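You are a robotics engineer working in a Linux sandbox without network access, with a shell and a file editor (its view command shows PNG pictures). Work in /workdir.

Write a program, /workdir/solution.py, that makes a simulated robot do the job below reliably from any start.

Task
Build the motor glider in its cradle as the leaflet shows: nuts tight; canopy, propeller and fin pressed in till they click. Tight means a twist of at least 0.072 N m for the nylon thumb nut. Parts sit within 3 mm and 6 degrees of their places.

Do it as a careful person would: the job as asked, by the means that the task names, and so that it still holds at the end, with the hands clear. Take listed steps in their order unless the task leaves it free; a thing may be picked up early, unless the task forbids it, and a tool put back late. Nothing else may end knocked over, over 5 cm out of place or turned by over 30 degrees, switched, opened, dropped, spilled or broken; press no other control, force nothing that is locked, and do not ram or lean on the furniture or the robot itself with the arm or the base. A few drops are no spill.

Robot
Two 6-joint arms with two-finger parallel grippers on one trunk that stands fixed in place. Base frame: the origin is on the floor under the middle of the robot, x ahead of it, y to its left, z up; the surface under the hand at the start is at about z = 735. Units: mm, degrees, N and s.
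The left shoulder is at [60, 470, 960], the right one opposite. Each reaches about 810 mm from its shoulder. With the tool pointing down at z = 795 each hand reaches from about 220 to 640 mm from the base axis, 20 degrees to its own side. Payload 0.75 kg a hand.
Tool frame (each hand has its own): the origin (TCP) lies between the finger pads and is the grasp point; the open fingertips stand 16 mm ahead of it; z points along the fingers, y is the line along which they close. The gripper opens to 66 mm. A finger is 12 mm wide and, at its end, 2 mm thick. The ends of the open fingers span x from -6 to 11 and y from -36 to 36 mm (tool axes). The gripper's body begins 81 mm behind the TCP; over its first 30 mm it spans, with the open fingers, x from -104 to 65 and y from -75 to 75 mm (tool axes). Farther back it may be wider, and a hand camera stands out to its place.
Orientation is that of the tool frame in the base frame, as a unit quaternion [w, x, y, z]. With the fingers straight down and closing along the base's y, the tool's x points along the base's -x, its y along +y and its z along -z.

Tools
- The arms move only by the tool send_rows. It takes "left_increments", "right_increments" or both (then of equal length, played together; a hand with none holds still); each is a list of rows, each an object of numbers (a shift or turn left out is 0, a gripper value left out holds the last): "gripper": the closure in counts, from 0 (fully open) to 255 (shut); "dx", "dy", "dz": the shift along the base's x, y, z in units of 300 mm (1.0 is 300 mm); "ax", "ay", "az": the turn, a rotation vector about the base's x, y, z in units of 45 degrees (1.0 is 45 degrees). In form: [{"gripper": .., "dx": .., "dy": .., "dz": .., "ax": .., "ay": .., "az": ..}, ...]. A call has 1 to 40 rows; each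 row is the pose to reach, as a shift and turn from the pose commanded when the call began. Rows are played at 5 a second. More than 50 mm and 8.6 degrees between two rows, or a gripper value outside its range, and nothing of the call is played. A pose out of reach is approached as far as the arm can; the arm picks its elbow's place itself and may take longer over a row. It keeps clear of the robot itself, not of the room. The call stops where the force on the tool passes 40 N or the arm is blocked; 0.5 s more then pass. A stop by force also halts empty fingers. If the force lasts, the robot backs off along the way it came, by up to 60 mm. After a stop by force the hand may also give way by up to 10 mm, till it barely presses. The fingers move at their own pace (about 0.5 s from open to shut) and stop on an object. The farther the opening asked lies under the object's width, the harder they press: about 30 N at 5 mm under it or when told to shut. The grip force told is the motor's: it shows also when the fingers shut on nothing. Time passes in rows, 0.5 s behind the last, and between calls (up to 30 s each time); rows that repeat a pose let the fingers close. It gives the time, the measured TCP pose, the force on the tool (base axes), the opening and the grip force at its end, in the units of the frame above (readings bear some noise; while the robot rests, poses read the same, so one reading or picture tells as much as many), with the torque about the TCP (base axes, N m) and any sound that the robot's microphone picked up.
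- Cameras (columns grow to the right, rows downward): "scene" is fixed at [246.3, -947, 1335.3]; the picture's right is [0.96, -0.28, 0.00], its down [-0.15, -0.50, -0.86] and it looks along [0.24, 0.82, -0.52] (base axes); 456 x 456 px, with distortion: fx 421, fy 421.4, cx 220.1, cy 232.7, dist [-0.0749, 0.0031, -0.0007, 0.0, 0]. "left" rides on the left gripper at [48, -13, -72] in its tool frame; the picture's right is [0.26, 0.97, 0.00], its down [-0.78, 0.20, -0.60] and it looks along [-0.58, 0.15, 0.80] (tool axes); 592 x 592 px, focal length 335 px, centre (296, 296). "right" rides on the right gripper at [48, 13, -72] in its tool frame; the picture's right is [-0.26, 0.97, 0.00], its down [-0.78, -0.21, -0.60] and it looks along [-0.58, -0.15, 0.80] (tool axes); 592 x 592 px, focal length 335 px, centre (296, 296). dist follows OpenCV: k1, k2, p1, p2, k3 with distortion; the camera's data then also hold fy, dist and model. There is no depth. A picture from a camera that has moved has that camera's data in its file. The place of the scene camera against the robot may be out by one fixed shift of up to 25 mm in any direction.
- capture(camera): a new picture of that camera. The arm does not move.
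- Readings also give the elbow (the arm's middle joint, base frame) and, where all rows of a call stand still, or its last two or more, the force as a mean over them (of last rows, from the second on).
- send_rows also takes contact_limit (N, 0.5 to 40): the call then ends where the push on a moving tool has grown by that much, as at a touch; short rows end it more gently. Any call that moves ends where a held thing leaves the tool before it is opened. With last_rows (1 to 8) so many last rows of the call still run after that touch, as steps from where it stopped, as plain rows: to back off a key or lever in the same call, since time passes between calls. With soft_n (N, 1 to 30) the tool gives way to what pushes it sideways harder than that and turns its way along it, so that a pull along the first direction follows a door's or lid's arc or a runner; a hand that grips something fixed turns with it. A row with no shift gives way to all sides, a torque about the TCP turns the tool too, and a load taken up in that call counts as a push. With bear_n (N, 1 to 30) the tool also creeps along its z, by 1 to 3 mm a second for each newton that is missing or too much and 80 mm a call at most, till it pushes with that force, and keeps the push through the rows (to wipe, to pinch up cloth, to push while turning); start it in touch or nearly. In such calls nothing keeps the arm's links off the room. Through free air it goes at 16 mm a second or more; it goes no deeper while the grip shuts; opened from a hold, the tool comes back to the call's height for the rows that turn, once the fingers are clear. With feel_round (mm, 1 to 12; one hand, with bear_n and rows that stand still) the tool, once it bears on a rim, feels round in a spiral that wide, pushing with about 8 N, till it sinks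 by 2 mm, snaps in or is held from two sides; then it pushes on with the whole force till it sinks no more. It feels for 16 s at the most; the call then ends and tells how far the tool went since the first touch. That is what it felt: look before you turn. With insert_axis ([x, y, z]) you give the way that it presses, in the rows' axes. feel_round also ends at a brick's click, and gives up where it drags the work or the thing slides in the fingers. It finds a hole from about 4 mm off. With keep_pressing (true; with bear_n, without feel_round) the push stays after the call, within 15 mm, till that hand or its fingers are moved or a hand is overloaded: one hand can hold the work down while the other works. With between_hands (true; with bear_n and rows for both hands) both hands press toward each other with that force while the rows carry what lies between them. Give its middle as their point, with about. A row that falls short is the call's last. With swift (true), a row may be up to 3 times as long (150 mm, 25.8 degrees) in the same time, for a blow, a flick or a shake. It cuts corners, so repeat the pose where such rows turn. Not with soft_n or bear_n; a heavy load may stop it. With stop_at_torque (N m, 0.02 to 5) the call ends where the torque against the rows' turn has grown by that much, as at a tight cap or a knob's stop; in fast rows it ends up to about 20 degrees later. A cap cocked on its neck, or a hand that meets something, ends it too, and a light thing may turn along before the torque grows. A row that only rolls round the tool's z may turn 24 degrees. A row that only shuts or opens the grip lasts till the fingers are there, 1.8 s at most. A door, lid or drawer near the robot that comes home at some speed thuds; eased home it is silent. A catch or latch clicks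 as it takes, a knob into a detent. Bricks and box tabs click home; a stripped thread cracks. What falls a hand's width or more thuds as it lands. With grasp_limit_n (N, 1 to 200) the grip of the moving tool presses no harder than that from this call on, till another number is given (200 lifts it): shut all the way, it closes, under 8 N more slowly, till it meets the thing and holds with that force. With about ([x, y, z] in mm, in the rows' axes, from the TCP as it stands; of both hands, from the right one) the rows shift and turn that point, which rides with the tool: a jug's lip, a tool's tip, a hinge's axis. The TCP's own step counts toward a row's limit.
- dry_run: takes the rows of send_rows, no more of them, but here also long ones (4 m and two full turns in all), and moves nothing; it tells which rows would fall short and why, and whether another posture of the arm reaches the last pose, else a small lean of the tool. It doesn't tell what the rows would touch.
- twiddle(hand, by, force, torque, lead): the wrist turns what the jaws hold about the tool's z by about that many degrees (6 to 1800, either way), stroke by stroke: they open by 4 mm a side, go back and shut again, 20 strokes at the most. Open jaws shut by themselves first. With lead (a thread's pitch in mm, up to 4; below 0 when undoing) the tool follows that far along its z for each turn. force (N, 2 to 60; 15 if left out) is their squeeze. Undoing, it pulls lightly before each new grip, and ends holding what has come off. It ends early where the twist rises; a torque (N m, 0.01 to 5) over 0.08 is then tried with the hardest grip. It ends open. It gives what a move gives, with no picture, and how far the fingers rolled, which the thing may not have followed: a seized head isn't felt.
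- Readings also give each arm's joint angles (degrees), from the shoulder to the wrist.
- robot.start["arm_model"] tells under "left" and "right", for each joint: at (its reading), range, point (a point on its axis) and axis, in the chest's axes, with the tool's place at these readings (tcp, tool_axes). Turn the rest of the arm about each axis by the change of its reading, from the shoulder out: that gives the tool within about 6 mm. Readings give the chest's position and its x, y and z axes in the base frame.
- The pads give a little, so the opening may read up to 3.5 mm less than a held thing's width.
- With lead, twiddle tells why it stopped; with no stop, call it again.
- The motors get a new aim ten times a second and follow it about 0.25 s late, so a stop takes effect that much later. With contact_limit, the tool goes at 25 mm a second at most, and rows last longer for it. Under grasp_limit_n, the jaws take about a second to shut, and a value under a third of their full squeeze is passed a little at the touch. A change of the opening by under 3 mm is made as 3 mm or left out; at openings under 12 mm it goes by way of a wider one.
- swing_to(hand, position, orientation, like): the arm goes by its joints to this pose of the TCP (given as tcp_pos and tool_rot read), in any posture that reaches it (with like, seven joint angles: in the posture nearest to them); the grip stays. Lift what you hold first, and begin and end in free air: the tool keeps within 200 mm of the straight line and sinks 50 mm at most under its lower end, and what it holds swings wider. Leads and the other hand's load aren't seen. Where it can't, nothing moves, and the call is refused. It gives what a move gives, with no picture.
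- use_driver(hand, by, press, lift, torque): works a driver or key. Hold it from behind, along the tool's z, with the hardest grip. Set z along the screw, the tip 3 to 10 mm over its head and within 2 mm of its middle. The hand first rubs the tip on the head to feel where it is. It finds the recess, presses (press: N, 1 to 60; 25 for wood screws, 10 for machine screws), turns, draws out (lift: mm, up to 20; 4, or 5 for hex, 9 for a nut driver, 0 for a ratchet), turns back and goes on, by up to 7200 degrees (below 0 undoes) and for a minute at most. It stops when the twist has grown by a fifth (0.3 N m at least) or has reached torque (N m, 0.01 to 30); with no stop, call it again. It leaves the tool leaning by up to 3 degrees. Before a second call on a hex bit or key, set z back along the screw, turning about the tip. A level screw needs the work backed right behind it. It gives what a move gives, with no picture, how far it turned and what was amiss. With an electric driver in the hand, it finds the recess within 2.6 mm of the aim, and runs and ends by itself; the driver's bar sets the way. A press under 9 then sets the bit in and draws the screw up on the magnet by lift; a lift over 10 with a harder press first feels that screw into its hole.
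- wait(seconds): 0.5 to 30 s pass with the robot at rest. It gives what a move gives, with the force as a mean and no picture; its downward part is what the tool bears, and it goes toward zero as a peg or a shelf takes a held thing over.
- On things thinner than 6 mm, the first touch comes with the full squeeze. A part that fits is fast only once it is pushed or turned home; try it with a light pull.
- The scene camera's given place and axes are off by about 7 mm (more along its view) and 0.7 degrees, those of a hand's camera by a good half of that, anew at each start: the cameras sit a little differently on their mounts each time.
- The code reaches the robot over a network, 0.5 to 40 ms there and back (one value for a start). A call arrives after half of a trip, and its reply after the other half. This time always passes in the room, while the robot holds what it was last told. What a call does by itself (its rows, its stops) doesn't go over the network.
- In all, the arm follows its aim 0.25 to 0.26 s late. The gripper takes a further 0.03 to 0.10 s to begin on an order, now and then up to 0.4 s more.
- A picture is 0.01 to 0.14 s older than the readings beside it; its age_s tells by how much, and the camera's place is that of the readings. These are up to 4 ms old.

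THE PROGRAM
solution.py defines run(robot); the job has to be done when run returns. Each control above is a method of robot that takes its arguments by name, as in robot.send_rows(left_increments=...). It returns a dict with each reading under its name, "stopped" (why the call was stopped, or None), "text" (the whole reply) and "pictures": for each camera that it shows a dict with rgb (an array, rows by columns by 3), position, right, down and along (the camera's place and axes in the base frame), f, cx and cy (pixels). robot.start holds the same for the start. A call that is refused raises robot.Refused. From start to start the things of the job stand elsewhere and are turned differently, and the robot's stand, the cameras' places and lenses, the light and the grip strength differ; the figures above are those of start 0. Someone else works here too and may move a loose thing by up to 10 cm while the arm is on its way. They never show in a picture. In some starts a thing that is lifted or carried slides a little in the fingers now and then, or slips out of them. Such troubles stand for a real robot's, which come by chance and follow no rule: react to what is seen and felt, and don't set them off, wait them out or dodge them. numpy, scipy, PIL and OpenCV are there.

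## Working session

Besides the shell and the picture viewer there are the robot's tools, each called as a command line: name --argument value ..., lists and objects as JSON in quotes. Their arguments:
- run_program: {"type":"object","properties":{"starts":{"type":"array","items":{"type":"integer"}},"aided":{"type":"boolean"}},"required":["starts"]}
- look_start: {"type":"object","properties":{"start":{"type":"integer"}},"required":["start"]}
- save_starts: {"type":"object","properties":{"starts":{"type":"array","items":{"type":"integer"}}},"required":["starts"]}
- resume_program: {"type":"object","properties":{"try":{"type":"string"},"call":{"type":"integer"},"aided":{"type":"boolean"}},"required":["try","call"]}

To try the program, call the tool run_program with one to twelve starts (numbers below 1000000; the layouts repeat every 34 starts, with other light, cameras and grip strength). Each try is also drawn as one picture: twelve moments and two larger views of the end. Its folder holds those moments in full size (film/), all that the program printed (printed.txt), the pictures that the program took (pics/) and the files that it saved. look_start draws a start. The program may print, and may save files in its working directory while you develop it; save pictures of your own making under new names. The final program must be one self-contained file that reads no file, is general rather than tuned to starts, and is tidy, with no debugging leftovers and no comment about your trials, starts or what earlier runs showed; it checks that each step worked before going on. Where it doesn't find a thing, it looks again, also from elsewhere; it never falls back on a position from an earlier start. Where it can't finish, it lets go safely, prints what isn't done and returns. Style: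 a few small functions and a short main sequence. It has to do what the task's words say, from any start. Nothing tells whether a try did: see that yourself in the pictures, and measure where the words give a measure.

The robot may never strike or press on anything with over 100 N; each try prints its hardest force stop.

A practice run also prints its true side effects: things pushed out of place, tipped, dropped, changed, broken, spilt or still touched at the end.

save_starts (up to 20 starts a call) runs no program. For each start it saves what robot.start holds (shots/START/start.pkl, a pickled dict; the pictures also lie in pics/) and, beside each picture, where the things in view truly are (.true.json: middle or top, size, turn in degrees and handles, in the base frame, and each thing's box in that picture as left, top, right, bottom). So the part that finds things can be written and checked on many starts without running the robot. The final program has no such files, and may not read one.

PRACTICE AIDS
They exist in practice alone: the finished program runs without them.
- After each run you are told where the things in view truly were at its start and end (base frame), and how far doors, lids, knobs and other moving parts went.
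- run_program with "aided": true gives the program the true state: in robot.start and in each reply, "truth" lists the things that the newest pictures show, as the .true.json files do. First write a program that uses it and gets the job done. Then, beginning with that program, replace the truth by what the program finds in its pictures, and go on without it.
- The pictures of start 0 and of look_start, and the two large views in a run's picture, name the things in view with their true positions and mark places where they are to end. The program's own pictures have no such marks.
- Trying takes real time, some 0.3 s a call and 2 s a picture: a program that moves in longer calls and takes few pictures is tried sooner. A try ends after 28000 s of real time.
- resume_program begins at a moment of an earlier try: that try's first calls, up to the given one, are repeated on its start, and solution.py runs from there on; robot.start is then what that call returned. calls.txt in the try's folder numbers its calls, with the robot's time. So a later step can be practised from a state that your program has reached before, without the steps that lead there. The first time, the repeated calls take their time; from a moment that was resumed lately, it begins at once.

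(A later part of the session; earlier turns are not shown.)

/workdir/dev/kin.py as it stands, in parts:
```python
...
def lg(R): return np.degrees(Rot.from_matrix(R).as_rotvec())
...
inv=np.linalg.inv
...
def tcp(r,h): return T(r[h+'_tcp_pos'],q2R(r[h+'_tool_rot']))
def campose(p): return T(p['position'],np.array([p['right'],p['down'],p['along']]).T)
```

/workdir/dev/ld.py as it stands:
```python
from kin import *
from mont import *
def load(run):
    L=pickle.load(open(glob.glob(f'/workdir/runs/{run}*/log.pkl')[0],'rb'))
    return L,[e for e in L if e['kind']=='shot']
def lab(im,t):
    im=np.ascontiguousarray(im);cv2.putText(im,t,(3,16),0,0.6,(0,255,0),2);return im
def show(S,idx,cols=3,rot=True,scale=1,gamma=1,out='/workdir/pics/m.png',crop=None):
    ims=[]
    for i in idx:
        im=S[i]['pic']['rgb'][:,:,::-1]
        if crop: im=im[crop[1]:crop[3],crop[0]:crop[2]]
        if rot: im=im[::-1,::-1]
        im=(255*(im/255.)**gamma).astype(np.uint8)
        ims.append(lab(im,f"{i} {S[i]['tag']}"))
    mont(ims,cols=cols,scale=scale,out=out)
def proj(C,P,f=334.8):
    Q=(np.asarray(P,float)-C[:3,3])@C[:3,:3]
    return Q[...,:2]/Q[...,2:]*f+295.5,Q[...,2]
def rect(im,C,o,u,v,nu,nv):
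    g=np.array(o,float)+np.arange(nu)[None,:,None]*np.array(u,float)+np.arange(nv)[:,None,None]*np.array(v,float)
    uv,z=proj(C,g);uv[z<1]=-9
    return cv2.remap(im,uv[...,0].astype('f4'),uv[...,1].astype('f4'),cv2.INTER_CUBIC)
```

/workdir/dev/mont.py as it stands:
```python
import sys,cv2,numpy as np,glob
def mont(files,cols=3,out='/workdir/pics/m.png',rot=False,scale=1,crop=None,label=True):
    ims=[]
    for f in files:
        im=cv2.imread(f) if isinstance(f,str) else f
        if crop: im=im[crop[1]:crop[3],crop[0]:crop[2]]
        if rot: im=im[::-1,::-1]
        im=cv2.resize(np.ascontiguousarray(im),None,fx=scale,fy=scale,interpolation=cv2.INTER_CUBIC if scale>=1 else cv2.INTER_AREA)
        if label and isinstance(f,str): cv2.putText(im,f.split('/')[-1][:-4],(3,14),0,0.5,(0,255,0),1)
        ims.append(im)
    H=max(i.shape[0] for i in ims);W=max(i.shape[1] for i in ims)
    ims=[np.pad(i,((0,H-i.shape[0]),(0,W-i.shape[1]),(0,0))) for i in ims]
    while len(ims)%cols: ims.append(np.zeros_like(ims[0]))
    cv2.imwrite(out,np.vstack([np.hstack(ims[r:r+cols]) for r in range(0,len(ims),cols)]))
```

View /workdir/pics/m.png

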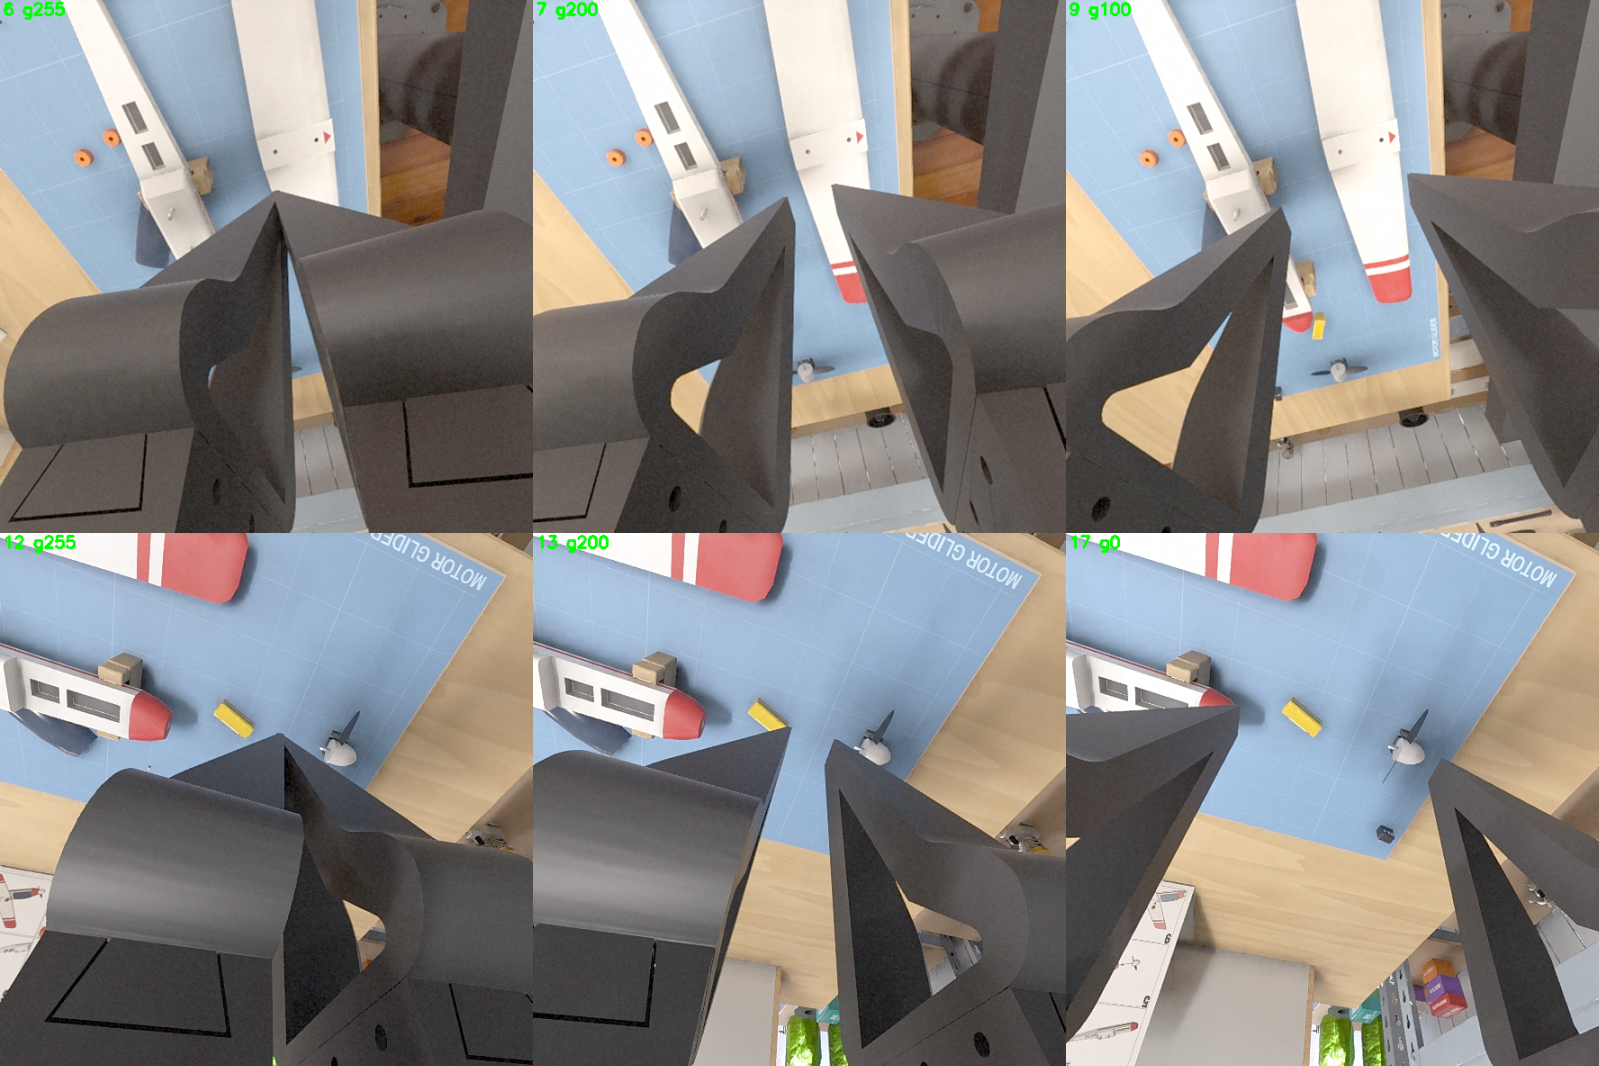

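View /workdir/pics/m2.png

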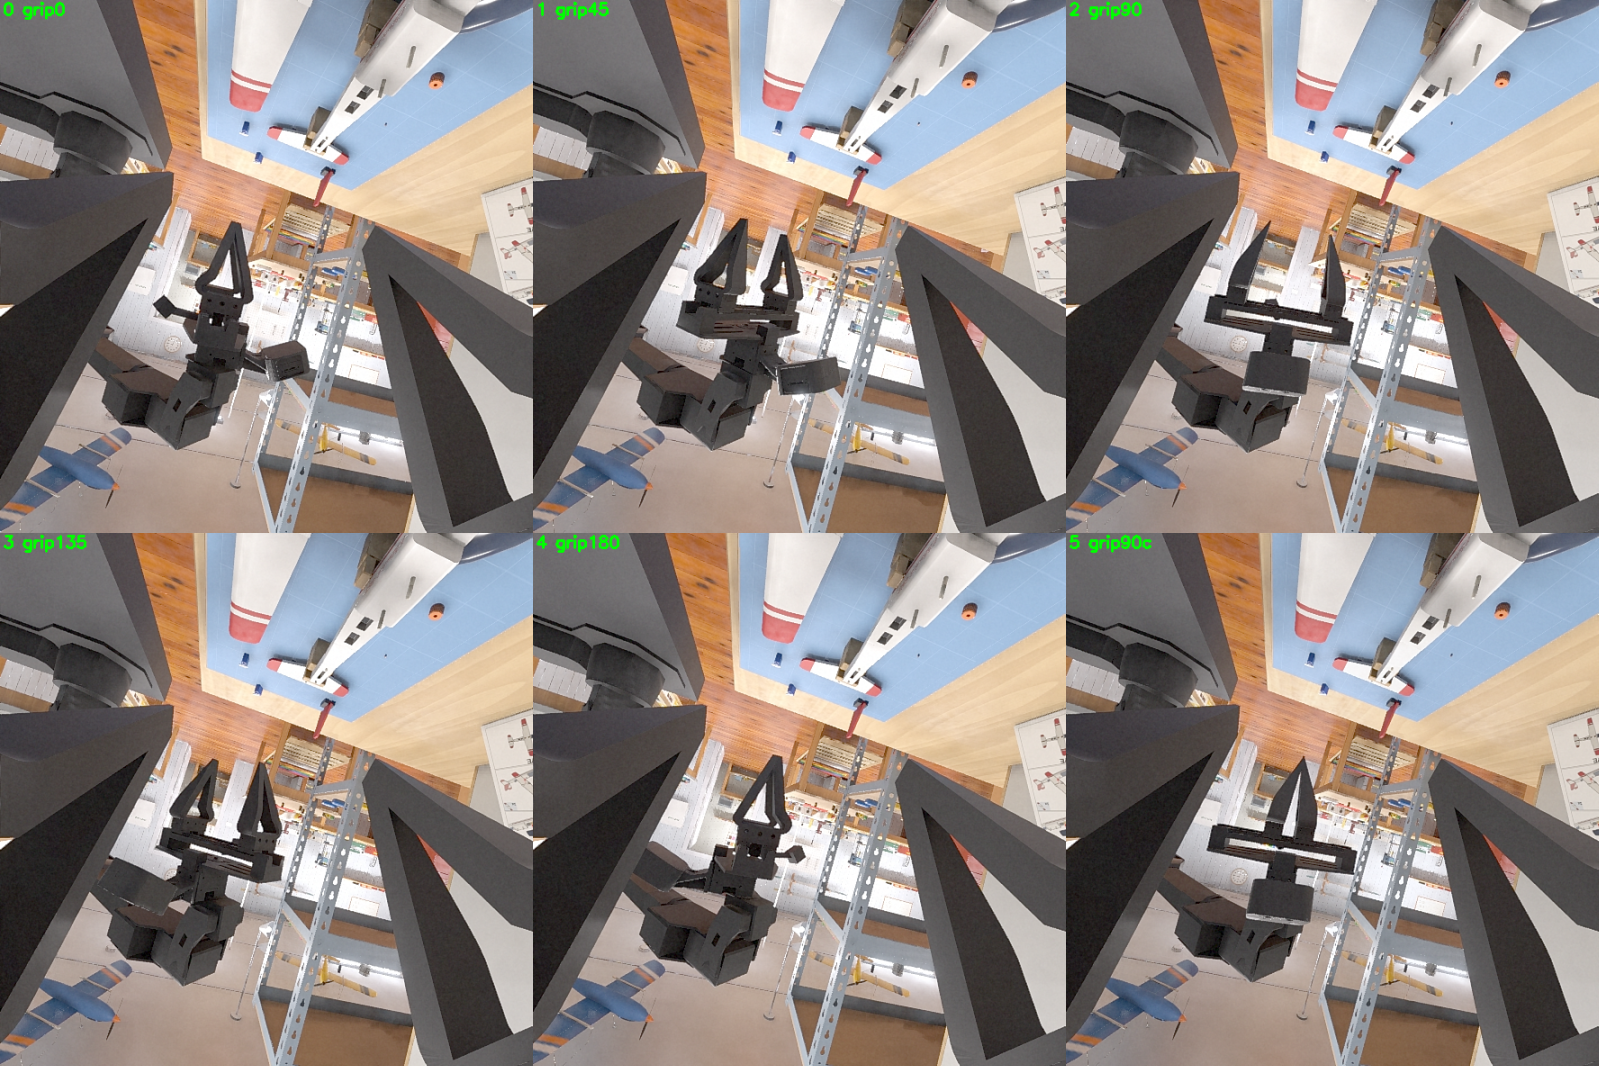

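```bash
cd /workdir/dev; cat > zoom.py <<'E'
from ld import *
def zoom(rgb,x0,y0,w,h,sc=4,gam=0.5,tick=10,gain=1):
    im=cv2.resize(rgb[y0:y0+h,x0:x0+w,::-1],None,fx=sc,fy=sc,interpolation=cv2.INTER_CUBIC)
    im=np.clip(255*(im*gain/255.)**gam,0,255).astype('u1')
    for t in range(-(-x0//tick)*tick,x0+w,tick):
        x=int((t-x0+.5)*sc);im[::8,x]=(0,255,0)
        if t%(2*tick)==0: cv2.putText(im,str(t),(x+1,10),0,0.35,(0,0,255),1)
    for t in range(-(-y0//tick)*tick,y0+h,tick):
        y=int((t-y0+.5)*sc);im[y,::8]=(0,255,0)
        if t%(2*tick)==0: cv2.putText(im,str(t),(1,y-1),0,0.35,(0,0,255),1)
    return im
E
python -c "
from zoom import *
L,S=load('006')
for i in range(6,18): print(i,S[i]['h'],S[i]['r'][S[i]['h']+'_finger_gap'],end='; ')
print(inv(tcp(S[6]['r'],'right'))@campose(S[6]['pic']));print(inv(tcp(S[12]['r'],'left'))@campose(S[12]['pic']))
mont([zoom(S[i]['pic']['rgb'],0,150,592,442,sc=1.35,tick=25,gain=1.5) for i in (8,11,14,17)],cols=2)
"
```

```text
6 right 0.0; 7 right 13.9; 8 right 27.1; 9 right 39.9; 10 right 53.1; 11 right 66.0; 12 left 0.0; 13 left 13.9; 14 left 27.1; 15 left 39.9; 16 left 53.1; 17 left 66.0; [[ -0.26  -0.78  -0.58  49.63]
 [  0.97  -0.21  -0.15  13.3 ]
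 [  0.    -0.6    0.8  -72.51]
 [  0.     0.     0.     1.  ]]
[[  0.26  -0.78  -0.58  47.86]
 [  0.97   0.21   0.15 -13.67]
 [ -0.    -0.6    0.8  -71.8 ]
 [  0.     0.     0.     1.  ]]
```

View /workdir/pics/m.png

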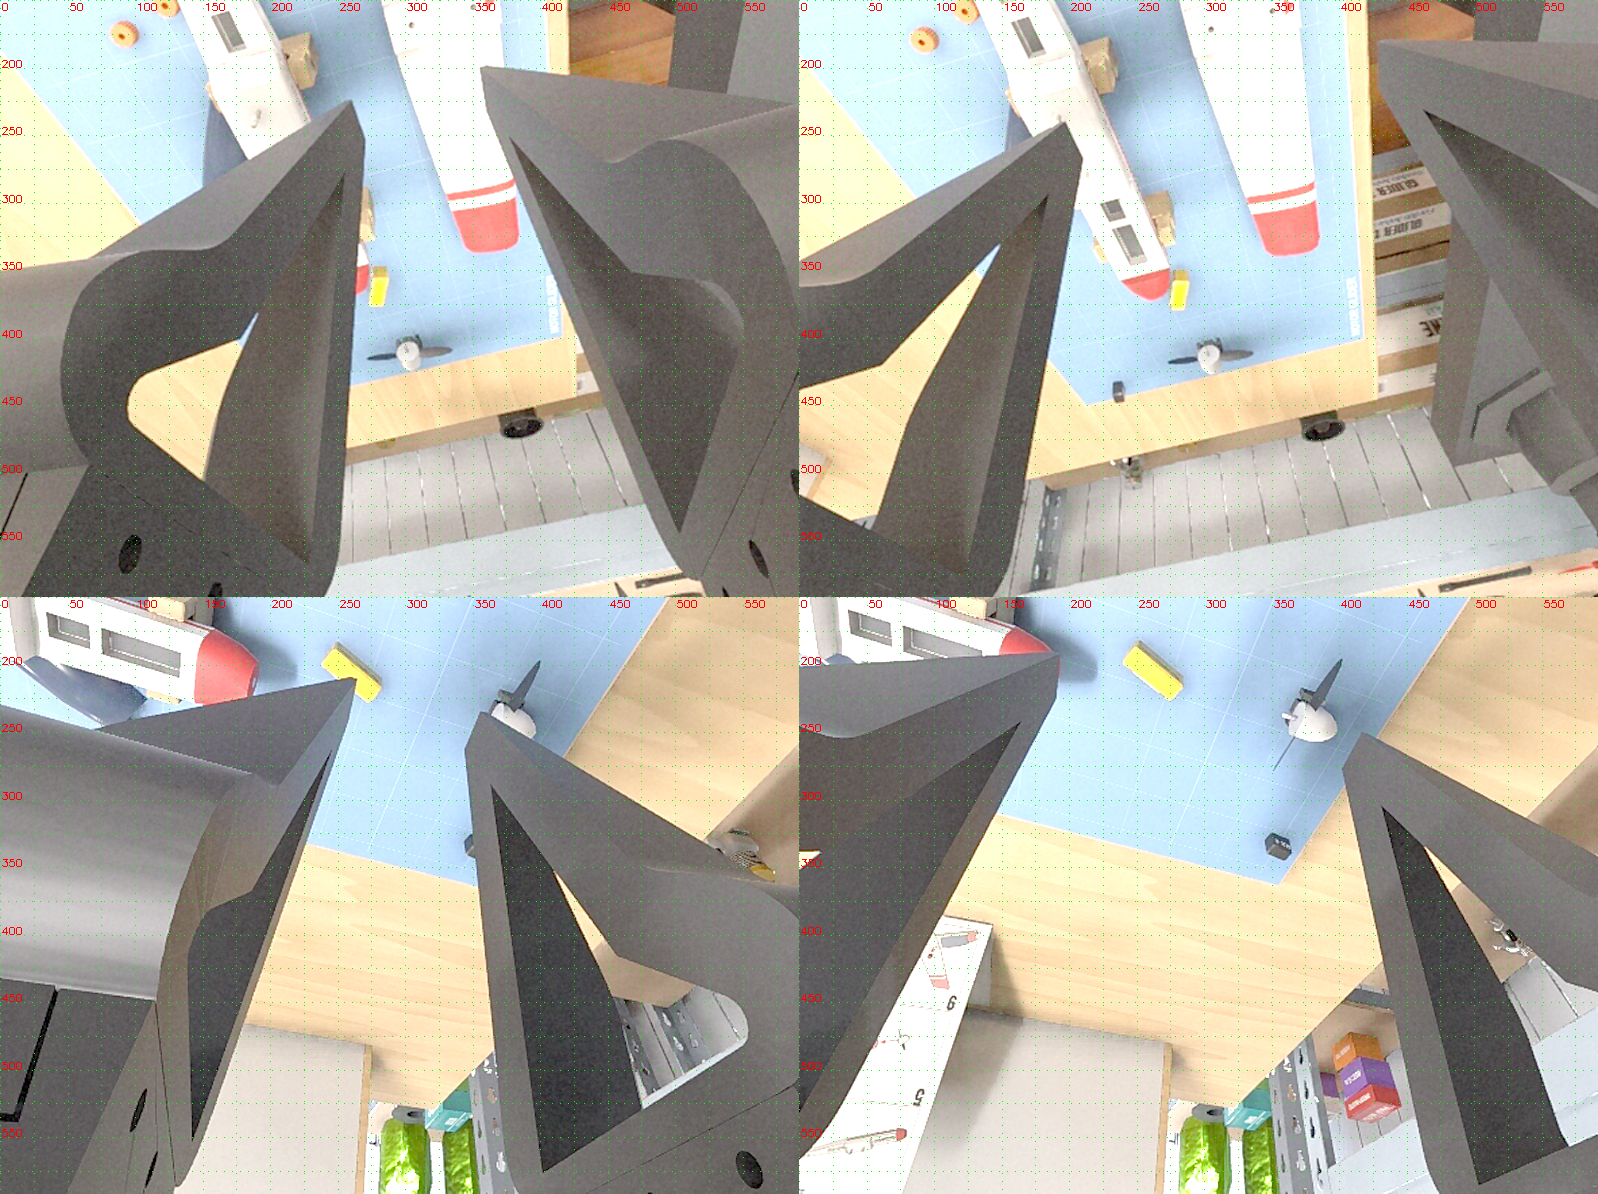

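```bash
cd /workdir/dev; cat > ft.py <<'E'
from zoom import *
L,S=load('006')
X={'right':inv(tcp(S[6]['r'],'right'))@campose(S[6]['pic']),'left':inv(tcp(S[12]['r'],'left'))@campose(S[12]['pic'])}
def tri(h,obs):
    A=np.zeros((3,3));b=np.zeros(3)
    for (u,v),dy in obs:
        d=X[h][:3,:3]@[(u-295.5)/334.8,(v-295.5)/334.8,1];d/=np.linalg.norm(d);o=X[h][:3,3]-[0,dy,0]
        P=np.eye(3)-np.outer(d,d);A+=P;b+=P@o
    return np.linalg.solve(A,b)
def m(x,y): return ((x%799+.5)/1.35-.5,(y%597+.5)/1.35-.5+150)
if __name__=='__main__':
  for h,nm,s,a,b in [('right','A',-1,(350,100),(1068,122)),('right','B',-1,(365,140),(1082,158)),('right','apex',-1,(345,175),(1047,195)),('right','hb',-1,(310,563),(968,577)),
    ('right','A',1,(482,67),(1379,42)),('right','B',1,(487,110),(1384,85)),('right','apex',1,(510,135),(1424,111)),('right','knee',-1,(215,247),(862,288)),('right','k2',-1,(238,343),(882,366)),
    ('left','A',-1,(356,678),(1059,652)),('left','B',-1,(350,722),(1056,697)),('left','apex',-1,(330,752),(1021,721)),
    ('left','A',1,(480,711),(1360,733)),('left','B',1,(465,748),(1343,768)),('left','apex',1,(492,785),(1382,805)),('left','hb',1,(542,1172),(1479,1185))]:
    print(h,nm,s,tri(h,[(m(*a),s*13.55),(m(*b),s*33)]))
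  import pickle
  for h in X:
    A=[]
    for k in range(34):
        st=pickle.load(open(f'../shots/{k}/start.pkl','rb'));A.append(inv(tcp(st,h))@campose(st['pictures'][h]))
    A=np.array(A);print(h,A.mean(0).round(4),A[:,:3,3].std(0),np.std([lg(a[:3,:3]@A[0][:3,:3].T) for a in A],0))
  print([pickle.load(open(f'../shots/{k}/start.pkl','rb'))['pictures']['left']['f'] for k in range(34)])
E
python ft.py
python - <<'E'
import sys;sys.path.insert(0,'/workdir/dev')
from zoom import *
ims=[]
for k in (1,2,3,4,5,6,7,8):
    st=pickle.load(open(f'/workdir/shots/{k}/start.pkl','rb'));ims.append(lab(st['pictures']['left']['rgb'][:,:,::-1],str(k)))
mont(ims,cols=4,scale=0.66)
E
```

```text
right A -1 [11.39  5.51 19.91]
right B -1 [ 3.86  6.82 15.08]
right apex -1 [ 7.41  5.24 -3.22]
right hb -1 [-14.49  -1.52 -54.9 ]
right A 1 [12.68  7.37 17.24]
right B 1 [ 5.79  6.54 11.98]
right apex 1 [ 6.8   8.67 -1.92]
right knee -1 [ 22.13  -0.77 -37.13]
right k2 -1 [ 13.92  -0.64 -42.71]
left A -1 [10.82  0.59 16.61]
left B -1 [ 2.3   1.3  13.79]
left apex -1 [ 3.61 -1.27 -0.94]
left A 1 [ 9.45  1.05 17.69]
left B 1 [ 0.87  0.46 15.77]
left apex 1 [ 3.33  3.14 -0.59]
left hb 1 [-15.96   7.85 -54.97]
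right [[ -0.26  -0.78  -0.58  48.32]
 [  0.97  -0.21  -0.15  12.71]
 [  0.    -0.6    0.8  -72.33]
 [  0.     0.     0.     1.  ]] [1.1  0.97 0.19] [0.06 0.07 0.06]
left [[  0.26  -0.78  -0.58  48.15]
 [  0.97   0.21   0.15 -12.87]
 [  0.    -0.6    0.8  -71.69]
 [  0.     0.     0.     1.  ]] [1.01 0.75 0.68] [0.06 0.06 0.07]
[334.8, 334.8, 334.8, 334.8, 334.8, 334.8, 334.8, 334.8, 334.8, 334.8, 334.8, 334.8, 334.8, 334.8, 334.8, 334.8, 334.8, 334.8, 334.8, 334.8, 334.8, 334.8, 334.8, 334.8, 334.8, 334.8, 334.8, 334.8, 334.8, 334.8, 334.8, 334.8, 334.8, 334.8]
```

View /workdir/pics/m.png

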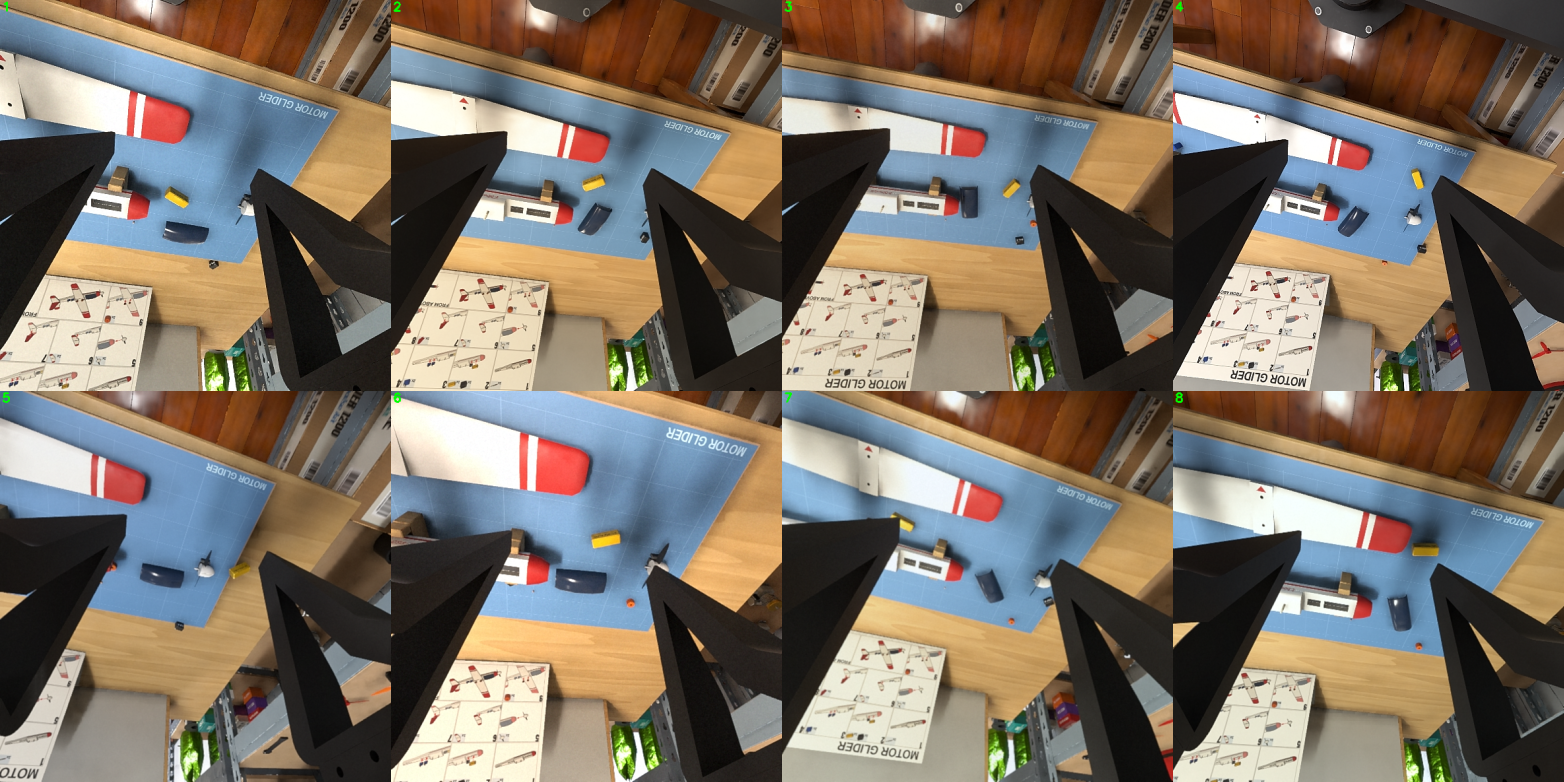

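```bash
cd /workdir/dev; python -c "
from zoom import *
L,S=load('006')
a=[zoom(S[i]['pic']['rgb'],x,y,100,110,sc=4,tick=10,gain=2.5,gam=0.7) for i,x,y in ((11,140,220),(11,400,160),(17,120,170),(17,380,230),(7,230,200),(6,260,200),(13,260,200),(12,260,200))]
b=[zoom(S[i]['pic']['rgb'],170,225,200,220,sc=2,tick=20,gain=1.5,gam=0.6) for i in (0,2,4,5)]
mont(a+b,cols=4)
"
```

```text
(no output)
```

View /workdir/pics/m.png

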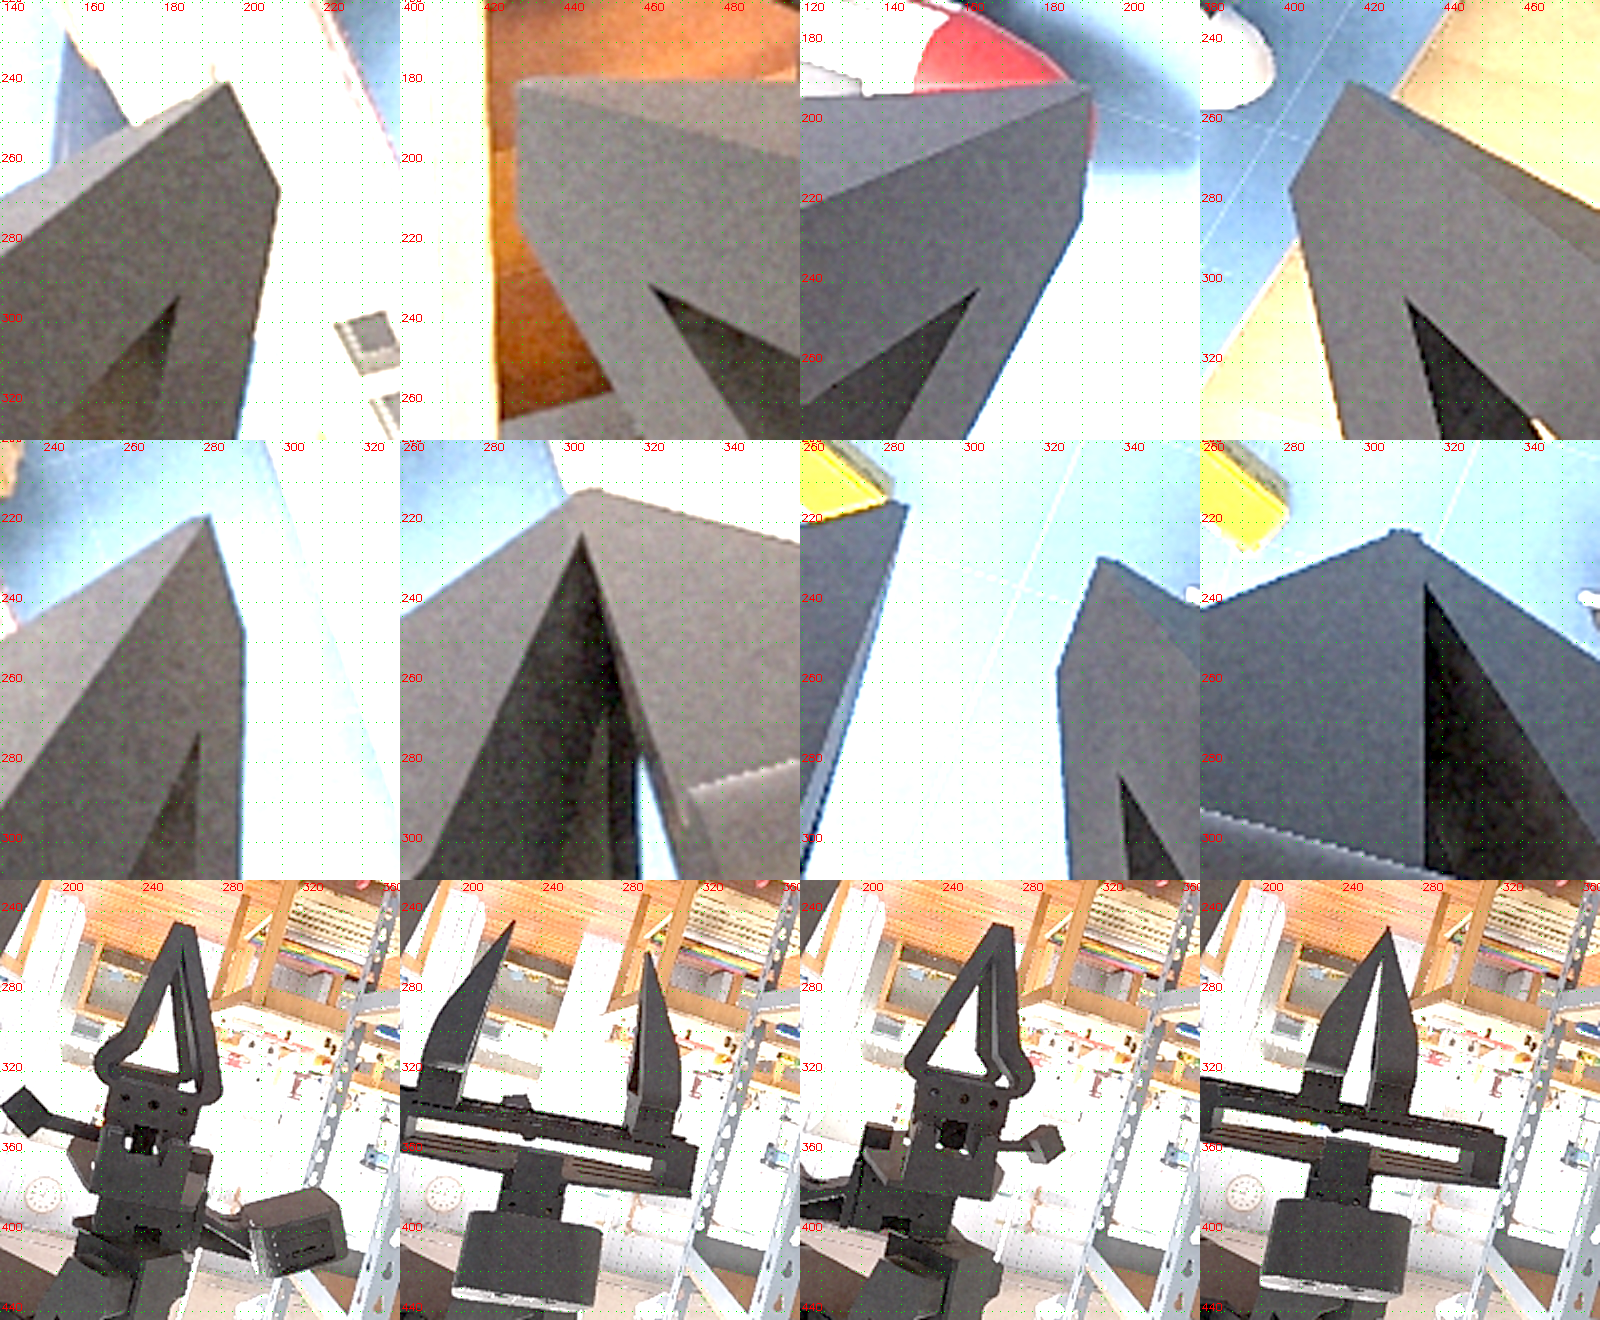

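```bash
cd /workdir/dev; time python em2.py; cat ba.py; python -c "
import pickle;st=pickle.load(open('../shots/0/start.pkl','rb'));print(st.keys());print(st['arm_model']['right'])"
```

```text
[0.07 0.05 0.1  0.12 0.1  0.13]
left cam [0.26 0.28 0.42 0.2  0.18 0.2 ] [0. 0. 0.] [-2.58  0.88  1.32 -0.24  0.63 -0.85]
left bs [0.26 0.25 0.36 0.2  0.17 0.16] [ 0.17 -0.18 -2.29] [ 0.17 -0.18 -2.29]
left br [0.23 0.25 0.28 0.12 0.16 0.15] [ 0.17 -0.05 -1.71] [0.   0.27 0.05]
left fl [0.26 0.26 0.34 0.19 0.17 0.16] [ 0.14 -0.   -2.1 ] [ 0.    0.   -0.07  0.06  0.03  0.53]
left bl [0.27 0.25 0.36 0.19 0.17 0.16] [ 0.12 -0.15 -2.21] [-0.    0.    0.01 -0.01 -0.01 -0.01]
left dl [0.26 0.25 0.35 0.19 0.17 0.17] [ 0.14 -0.2  -1.22] [-0.06 -0.53  0.38  0.4 ]
left sc [0.26 0.24 0.32 0.18 0.18 0.17] [-0.67  0.52 -1.52] [-0.24  0.18  0.3  -0.13  0.1  -0.04]
left gs [0.26 0.25 0.36 0.2  0.17 0.16] [ 0.17 -0.19 -2.23] [ 0.   -0.06 -0.16  0.02  0.    0.19]
left gs [0.23 0.23 0.26 0.12 0.15 0.14] [ 0.12  0.04 -0.42] [-0.   -0.2  -0.4   0.    0.04 -0.16]
{'off': array([ 0.04, -0.2 , -0.4 , -0.26,  0.59, -3.38]), 'cam': array([-2.6 ,  1.33,  0.88, -0.24,  0.69, -0.88]), 'bs': array([ 0.12,  0.04, -0.42]), 'br': array([0.01, 0.28, 0.04]), 'fl': array([ 0.  ,  0.04,  0.1 , -0.06, -0.32,  0.  ]), 'bl': array([-0.  , -0.01,  0.  , -0.  , -0.01,  0.01]), 'dl': array([-0.16, -1.02,  0.1 ,  0.08]), 'sc': array([-0.04,  0.05,  0.39, -0.14,  0.  , -0.04]), 'gs': array([-0.  , -0.2 , -0.4 ,  0.  ,  0.04, -0.16])}
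[0.07 0.07 0.12 0.11 0.07 0.06]
right cam [1.06 0.96 0.71 0.56 0.43 0.28] [0. 0. 0.] [-3.81  3.4   3.79 -0.32 -0.65  0.82]
right bs [0.34 0.26 0.62 0.3  0.36 0.25] [ 4.23 -3.57 -2.04] [ 4.23 -3.57 -2.04]
right br [0.29 0.24 0.24 0.2  0.2  0.17] [ 3.98 -3.85 -0.47] [ 0.3   0.12 -0.48]
right fl [0.32 0.25 0.58 0.33 0.3  0.24] [ 4.03 -3.72 -0.31] [-0.   -0.06  0.04  0.12 -0.   -1.03]
right bl [0.33 0.28 0.58 0.28 0.36 0.25] [ 4.41 -3.58 -2.03] [ 0.01 -0.04 -0.06 -0.02 -0.05  0.  ]
right dl [0.33 0.26 0.6  0.27 0.35 0.24] [ 4.05 -3.37  0.64] [-0.25 -1.27  1.01 -0.73]
right sc [0.33 0.25 0.58 0.34 0.3  0.2 ] [ 3.67 -3.94 -0.71] [-0.11 -0.52  0.01  0.08  0.    0.04]
right gs [0.33 0.27 0.62 0.29 0.36 0.24] [ 4.2  -3.55 -1.97] [-0.   -0.11 -0.06  0.01  0.02 -0.32]
right gs [0.26 0.23 0.19 0.2  0.2  0.14] [ 3.69 -4.07  1.59] [ 0.    0.   -0.46  0.01  0.04 -0.26]
{'off': array([-0.48,  0.  , -0.46,  3.36,  1.39, -1.68]), 'cam': array([-3.05,  4.17,  2.79, -0.33, -0.72,  0.79]), 'bs': array([ 3.69, -4.07,  1.59]), 'br': array([ 0.3 ,  0.12, -0.48]), 'fl': array([ 0.  ,  0.02,  0.23, -0.28, -0.5 , -0.  ]), 'bl': array([ 0.01, -0.01, -0.01, -0.01, -0.01, -0.  ]), 'dl': array([-0.19, -1.38,  0.81, -0.05]), 'sc': array([-0.06,  0.4 ,  0.63, -0.08, -0.12,  0.01]), 'gs': array([ 0.  ,  0.  , -0.46,  0.01,  0.04, -0.26])}
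from grid0 import *
L,S=load('006');G=pickle.load(open('G006.pkl','rb'))
ids=[i for i in G if i>=18]
RD={i:ridges(S[i]['pic']['rgb'],334.8) for i in ids}
gx,gy=GX.copy(),GY.copy();fs={'left':334.8,'right':334.8};k1={'left':0,'right':0}
Cs={i:G[i]['C'].copy() for i in ids}
def rays(i,f,k):
    x=(RD[i][2]-295.5)/f;x=x*(1+k*(x*x).sum(1)[:,None]);return np.c_[x,np.ones(len(x))]
for it,s in enumerate((2,2,1.5,1,1,.7,.6,.6,.6,.6)):
    n=26+4;H=np.zeros((n,n));b=np.zeros(n);st={};tot=[];cnt=np.zeros(26)
    for i in ids:
        h=S[i]['h'];f=fs[h];C=Cs[i];ray=rays(i,f,k1[h]);m=RD[i][1]@C[:3,:3].T;ax=(np.abs(m[:,1])<np.abs(m[:,0])).astype(int)
        k=(np.abs(m[np.arange(len(m)),ax])<0.12)&((ray@C[:3,:3].T)[:,2]<-0.25);ax=ax[k]
        r,J,P,idx=grid_res(C,ray[k],ax,f,gx,gy);w=1/(1+(r/s)**2)**2
        K=np.zeros((len(r),n));K[np.arange(len(r)),idx]=-np.where(ax==1,J[:,0],J[:,1])
        o=26+2*(h=='right')
        K[:,o]=(grid_res(C,rays(i,f+.1,k1[h])[k],ax,f,gx,gy)[0]-r)/.1
        K[:,o+1]=(grid_res(C,rays(i,f,k1[h]+1e-4)[k],ax,f,gx,gy)[0]-r)/1e-4
        A=inv(J.T@(J*w[:,None]));B=J.T@(K*w[:,None]);g=J.T@(w*r)
        H+=K.T@(K*w[:,None])-B.T@A@B;b+=K.T@(w*r)-B.T@A@g;st[i]=(A,B,g);tot.append(r);cnt+=np.bincount(idx,w,26)
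    pr=np.r_[np.ones(26)*20,0,0,0,0];H+=np.diag(pr);b+=pr*np.r_[gx-GX,gy-GY,0,0,0,0]
    x=-np.linalg.solve(H,b);gx+=x[:8];gy+=x[8:26];fs['left']+=x[26];k1['left']+=x[27];fs['right']+=x[28];k1['right']+=x[29]
    for i in ids:
        A,B,g=st[i];y=-A@(g+B@x);Cs[i][:3,3]+=y[:3];Cs[i][:3,:3]=rv(y[3:])@Cs[i][:3,:3]
    tot=np.concatenate(tot)
print(np.median(np.abs(tot)),np.mean(np.abs(tot)<1),fs,k1);print(gx-GX,gy-GY,cnt.round(),sep='\n')
pickle.dump(Cs,open('C006.pkl','wb'))
dict_keys(['stopped', 'text', 'time', 'left_tcp_pos', 'left_tool_rot', 'left_wrist_force', 'left_moment', 'left_finger_gap', 'left_grip_force', 'left_joint angles', 'left_elbow', 'right_tcp_pos', 'right_tool_rot', 'right_wrist_force', 'right_moment', 'right_finger_gap', 'right_grip_force', 'right_joint angles', 'right_elbow', 'chest position', 'chest axes', 'pictures', 'arm_model'])
{'at': [59.88, 9.97, 0.0, 72.24, -0.05, 98.91, 59.56], 'range': [[-175.0, 175.0], [-104.0, 70.0], [0.0, 0.0], [2.0, 178.0], [-175.0, 175.0], [-105.0, 126.0], [-175.0, 175.0]], 'point': [[60.0, -470.0, -48.1], [60.0, -470.0, 0.0], [60.0, -470.0, 0.0], [115.5, -374.4, 285.2], [214.9, -203.0, 312.3], [264.7, -117.3, 325.9], [263.7, -119.1, 221.1]], 'axis': [[0.0, 0.0, 1.0], [-0.8649, 0.5019, 0.0], [0.0, 0.0, 0.0], [-0.8649, 0.5019, 0.0], [0.4972, 0.8569, 0.1357], [-0.8649, 0.502, -0.0009], [-0.009, -0.0172, -0.9998]], 'slides': [False, False, False, False, False, False, False], 'tcp': [262.9, -120.7, 126.2], 'tool_axes': [[-1.0, -0.0046, 0.0082], [-0.0047, 0.9998, -0.0171], [-0.0082, -0.0172, -0.9998]]}
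real	0m11.582s
user	0m12.907s
sys	0m0.119s
```

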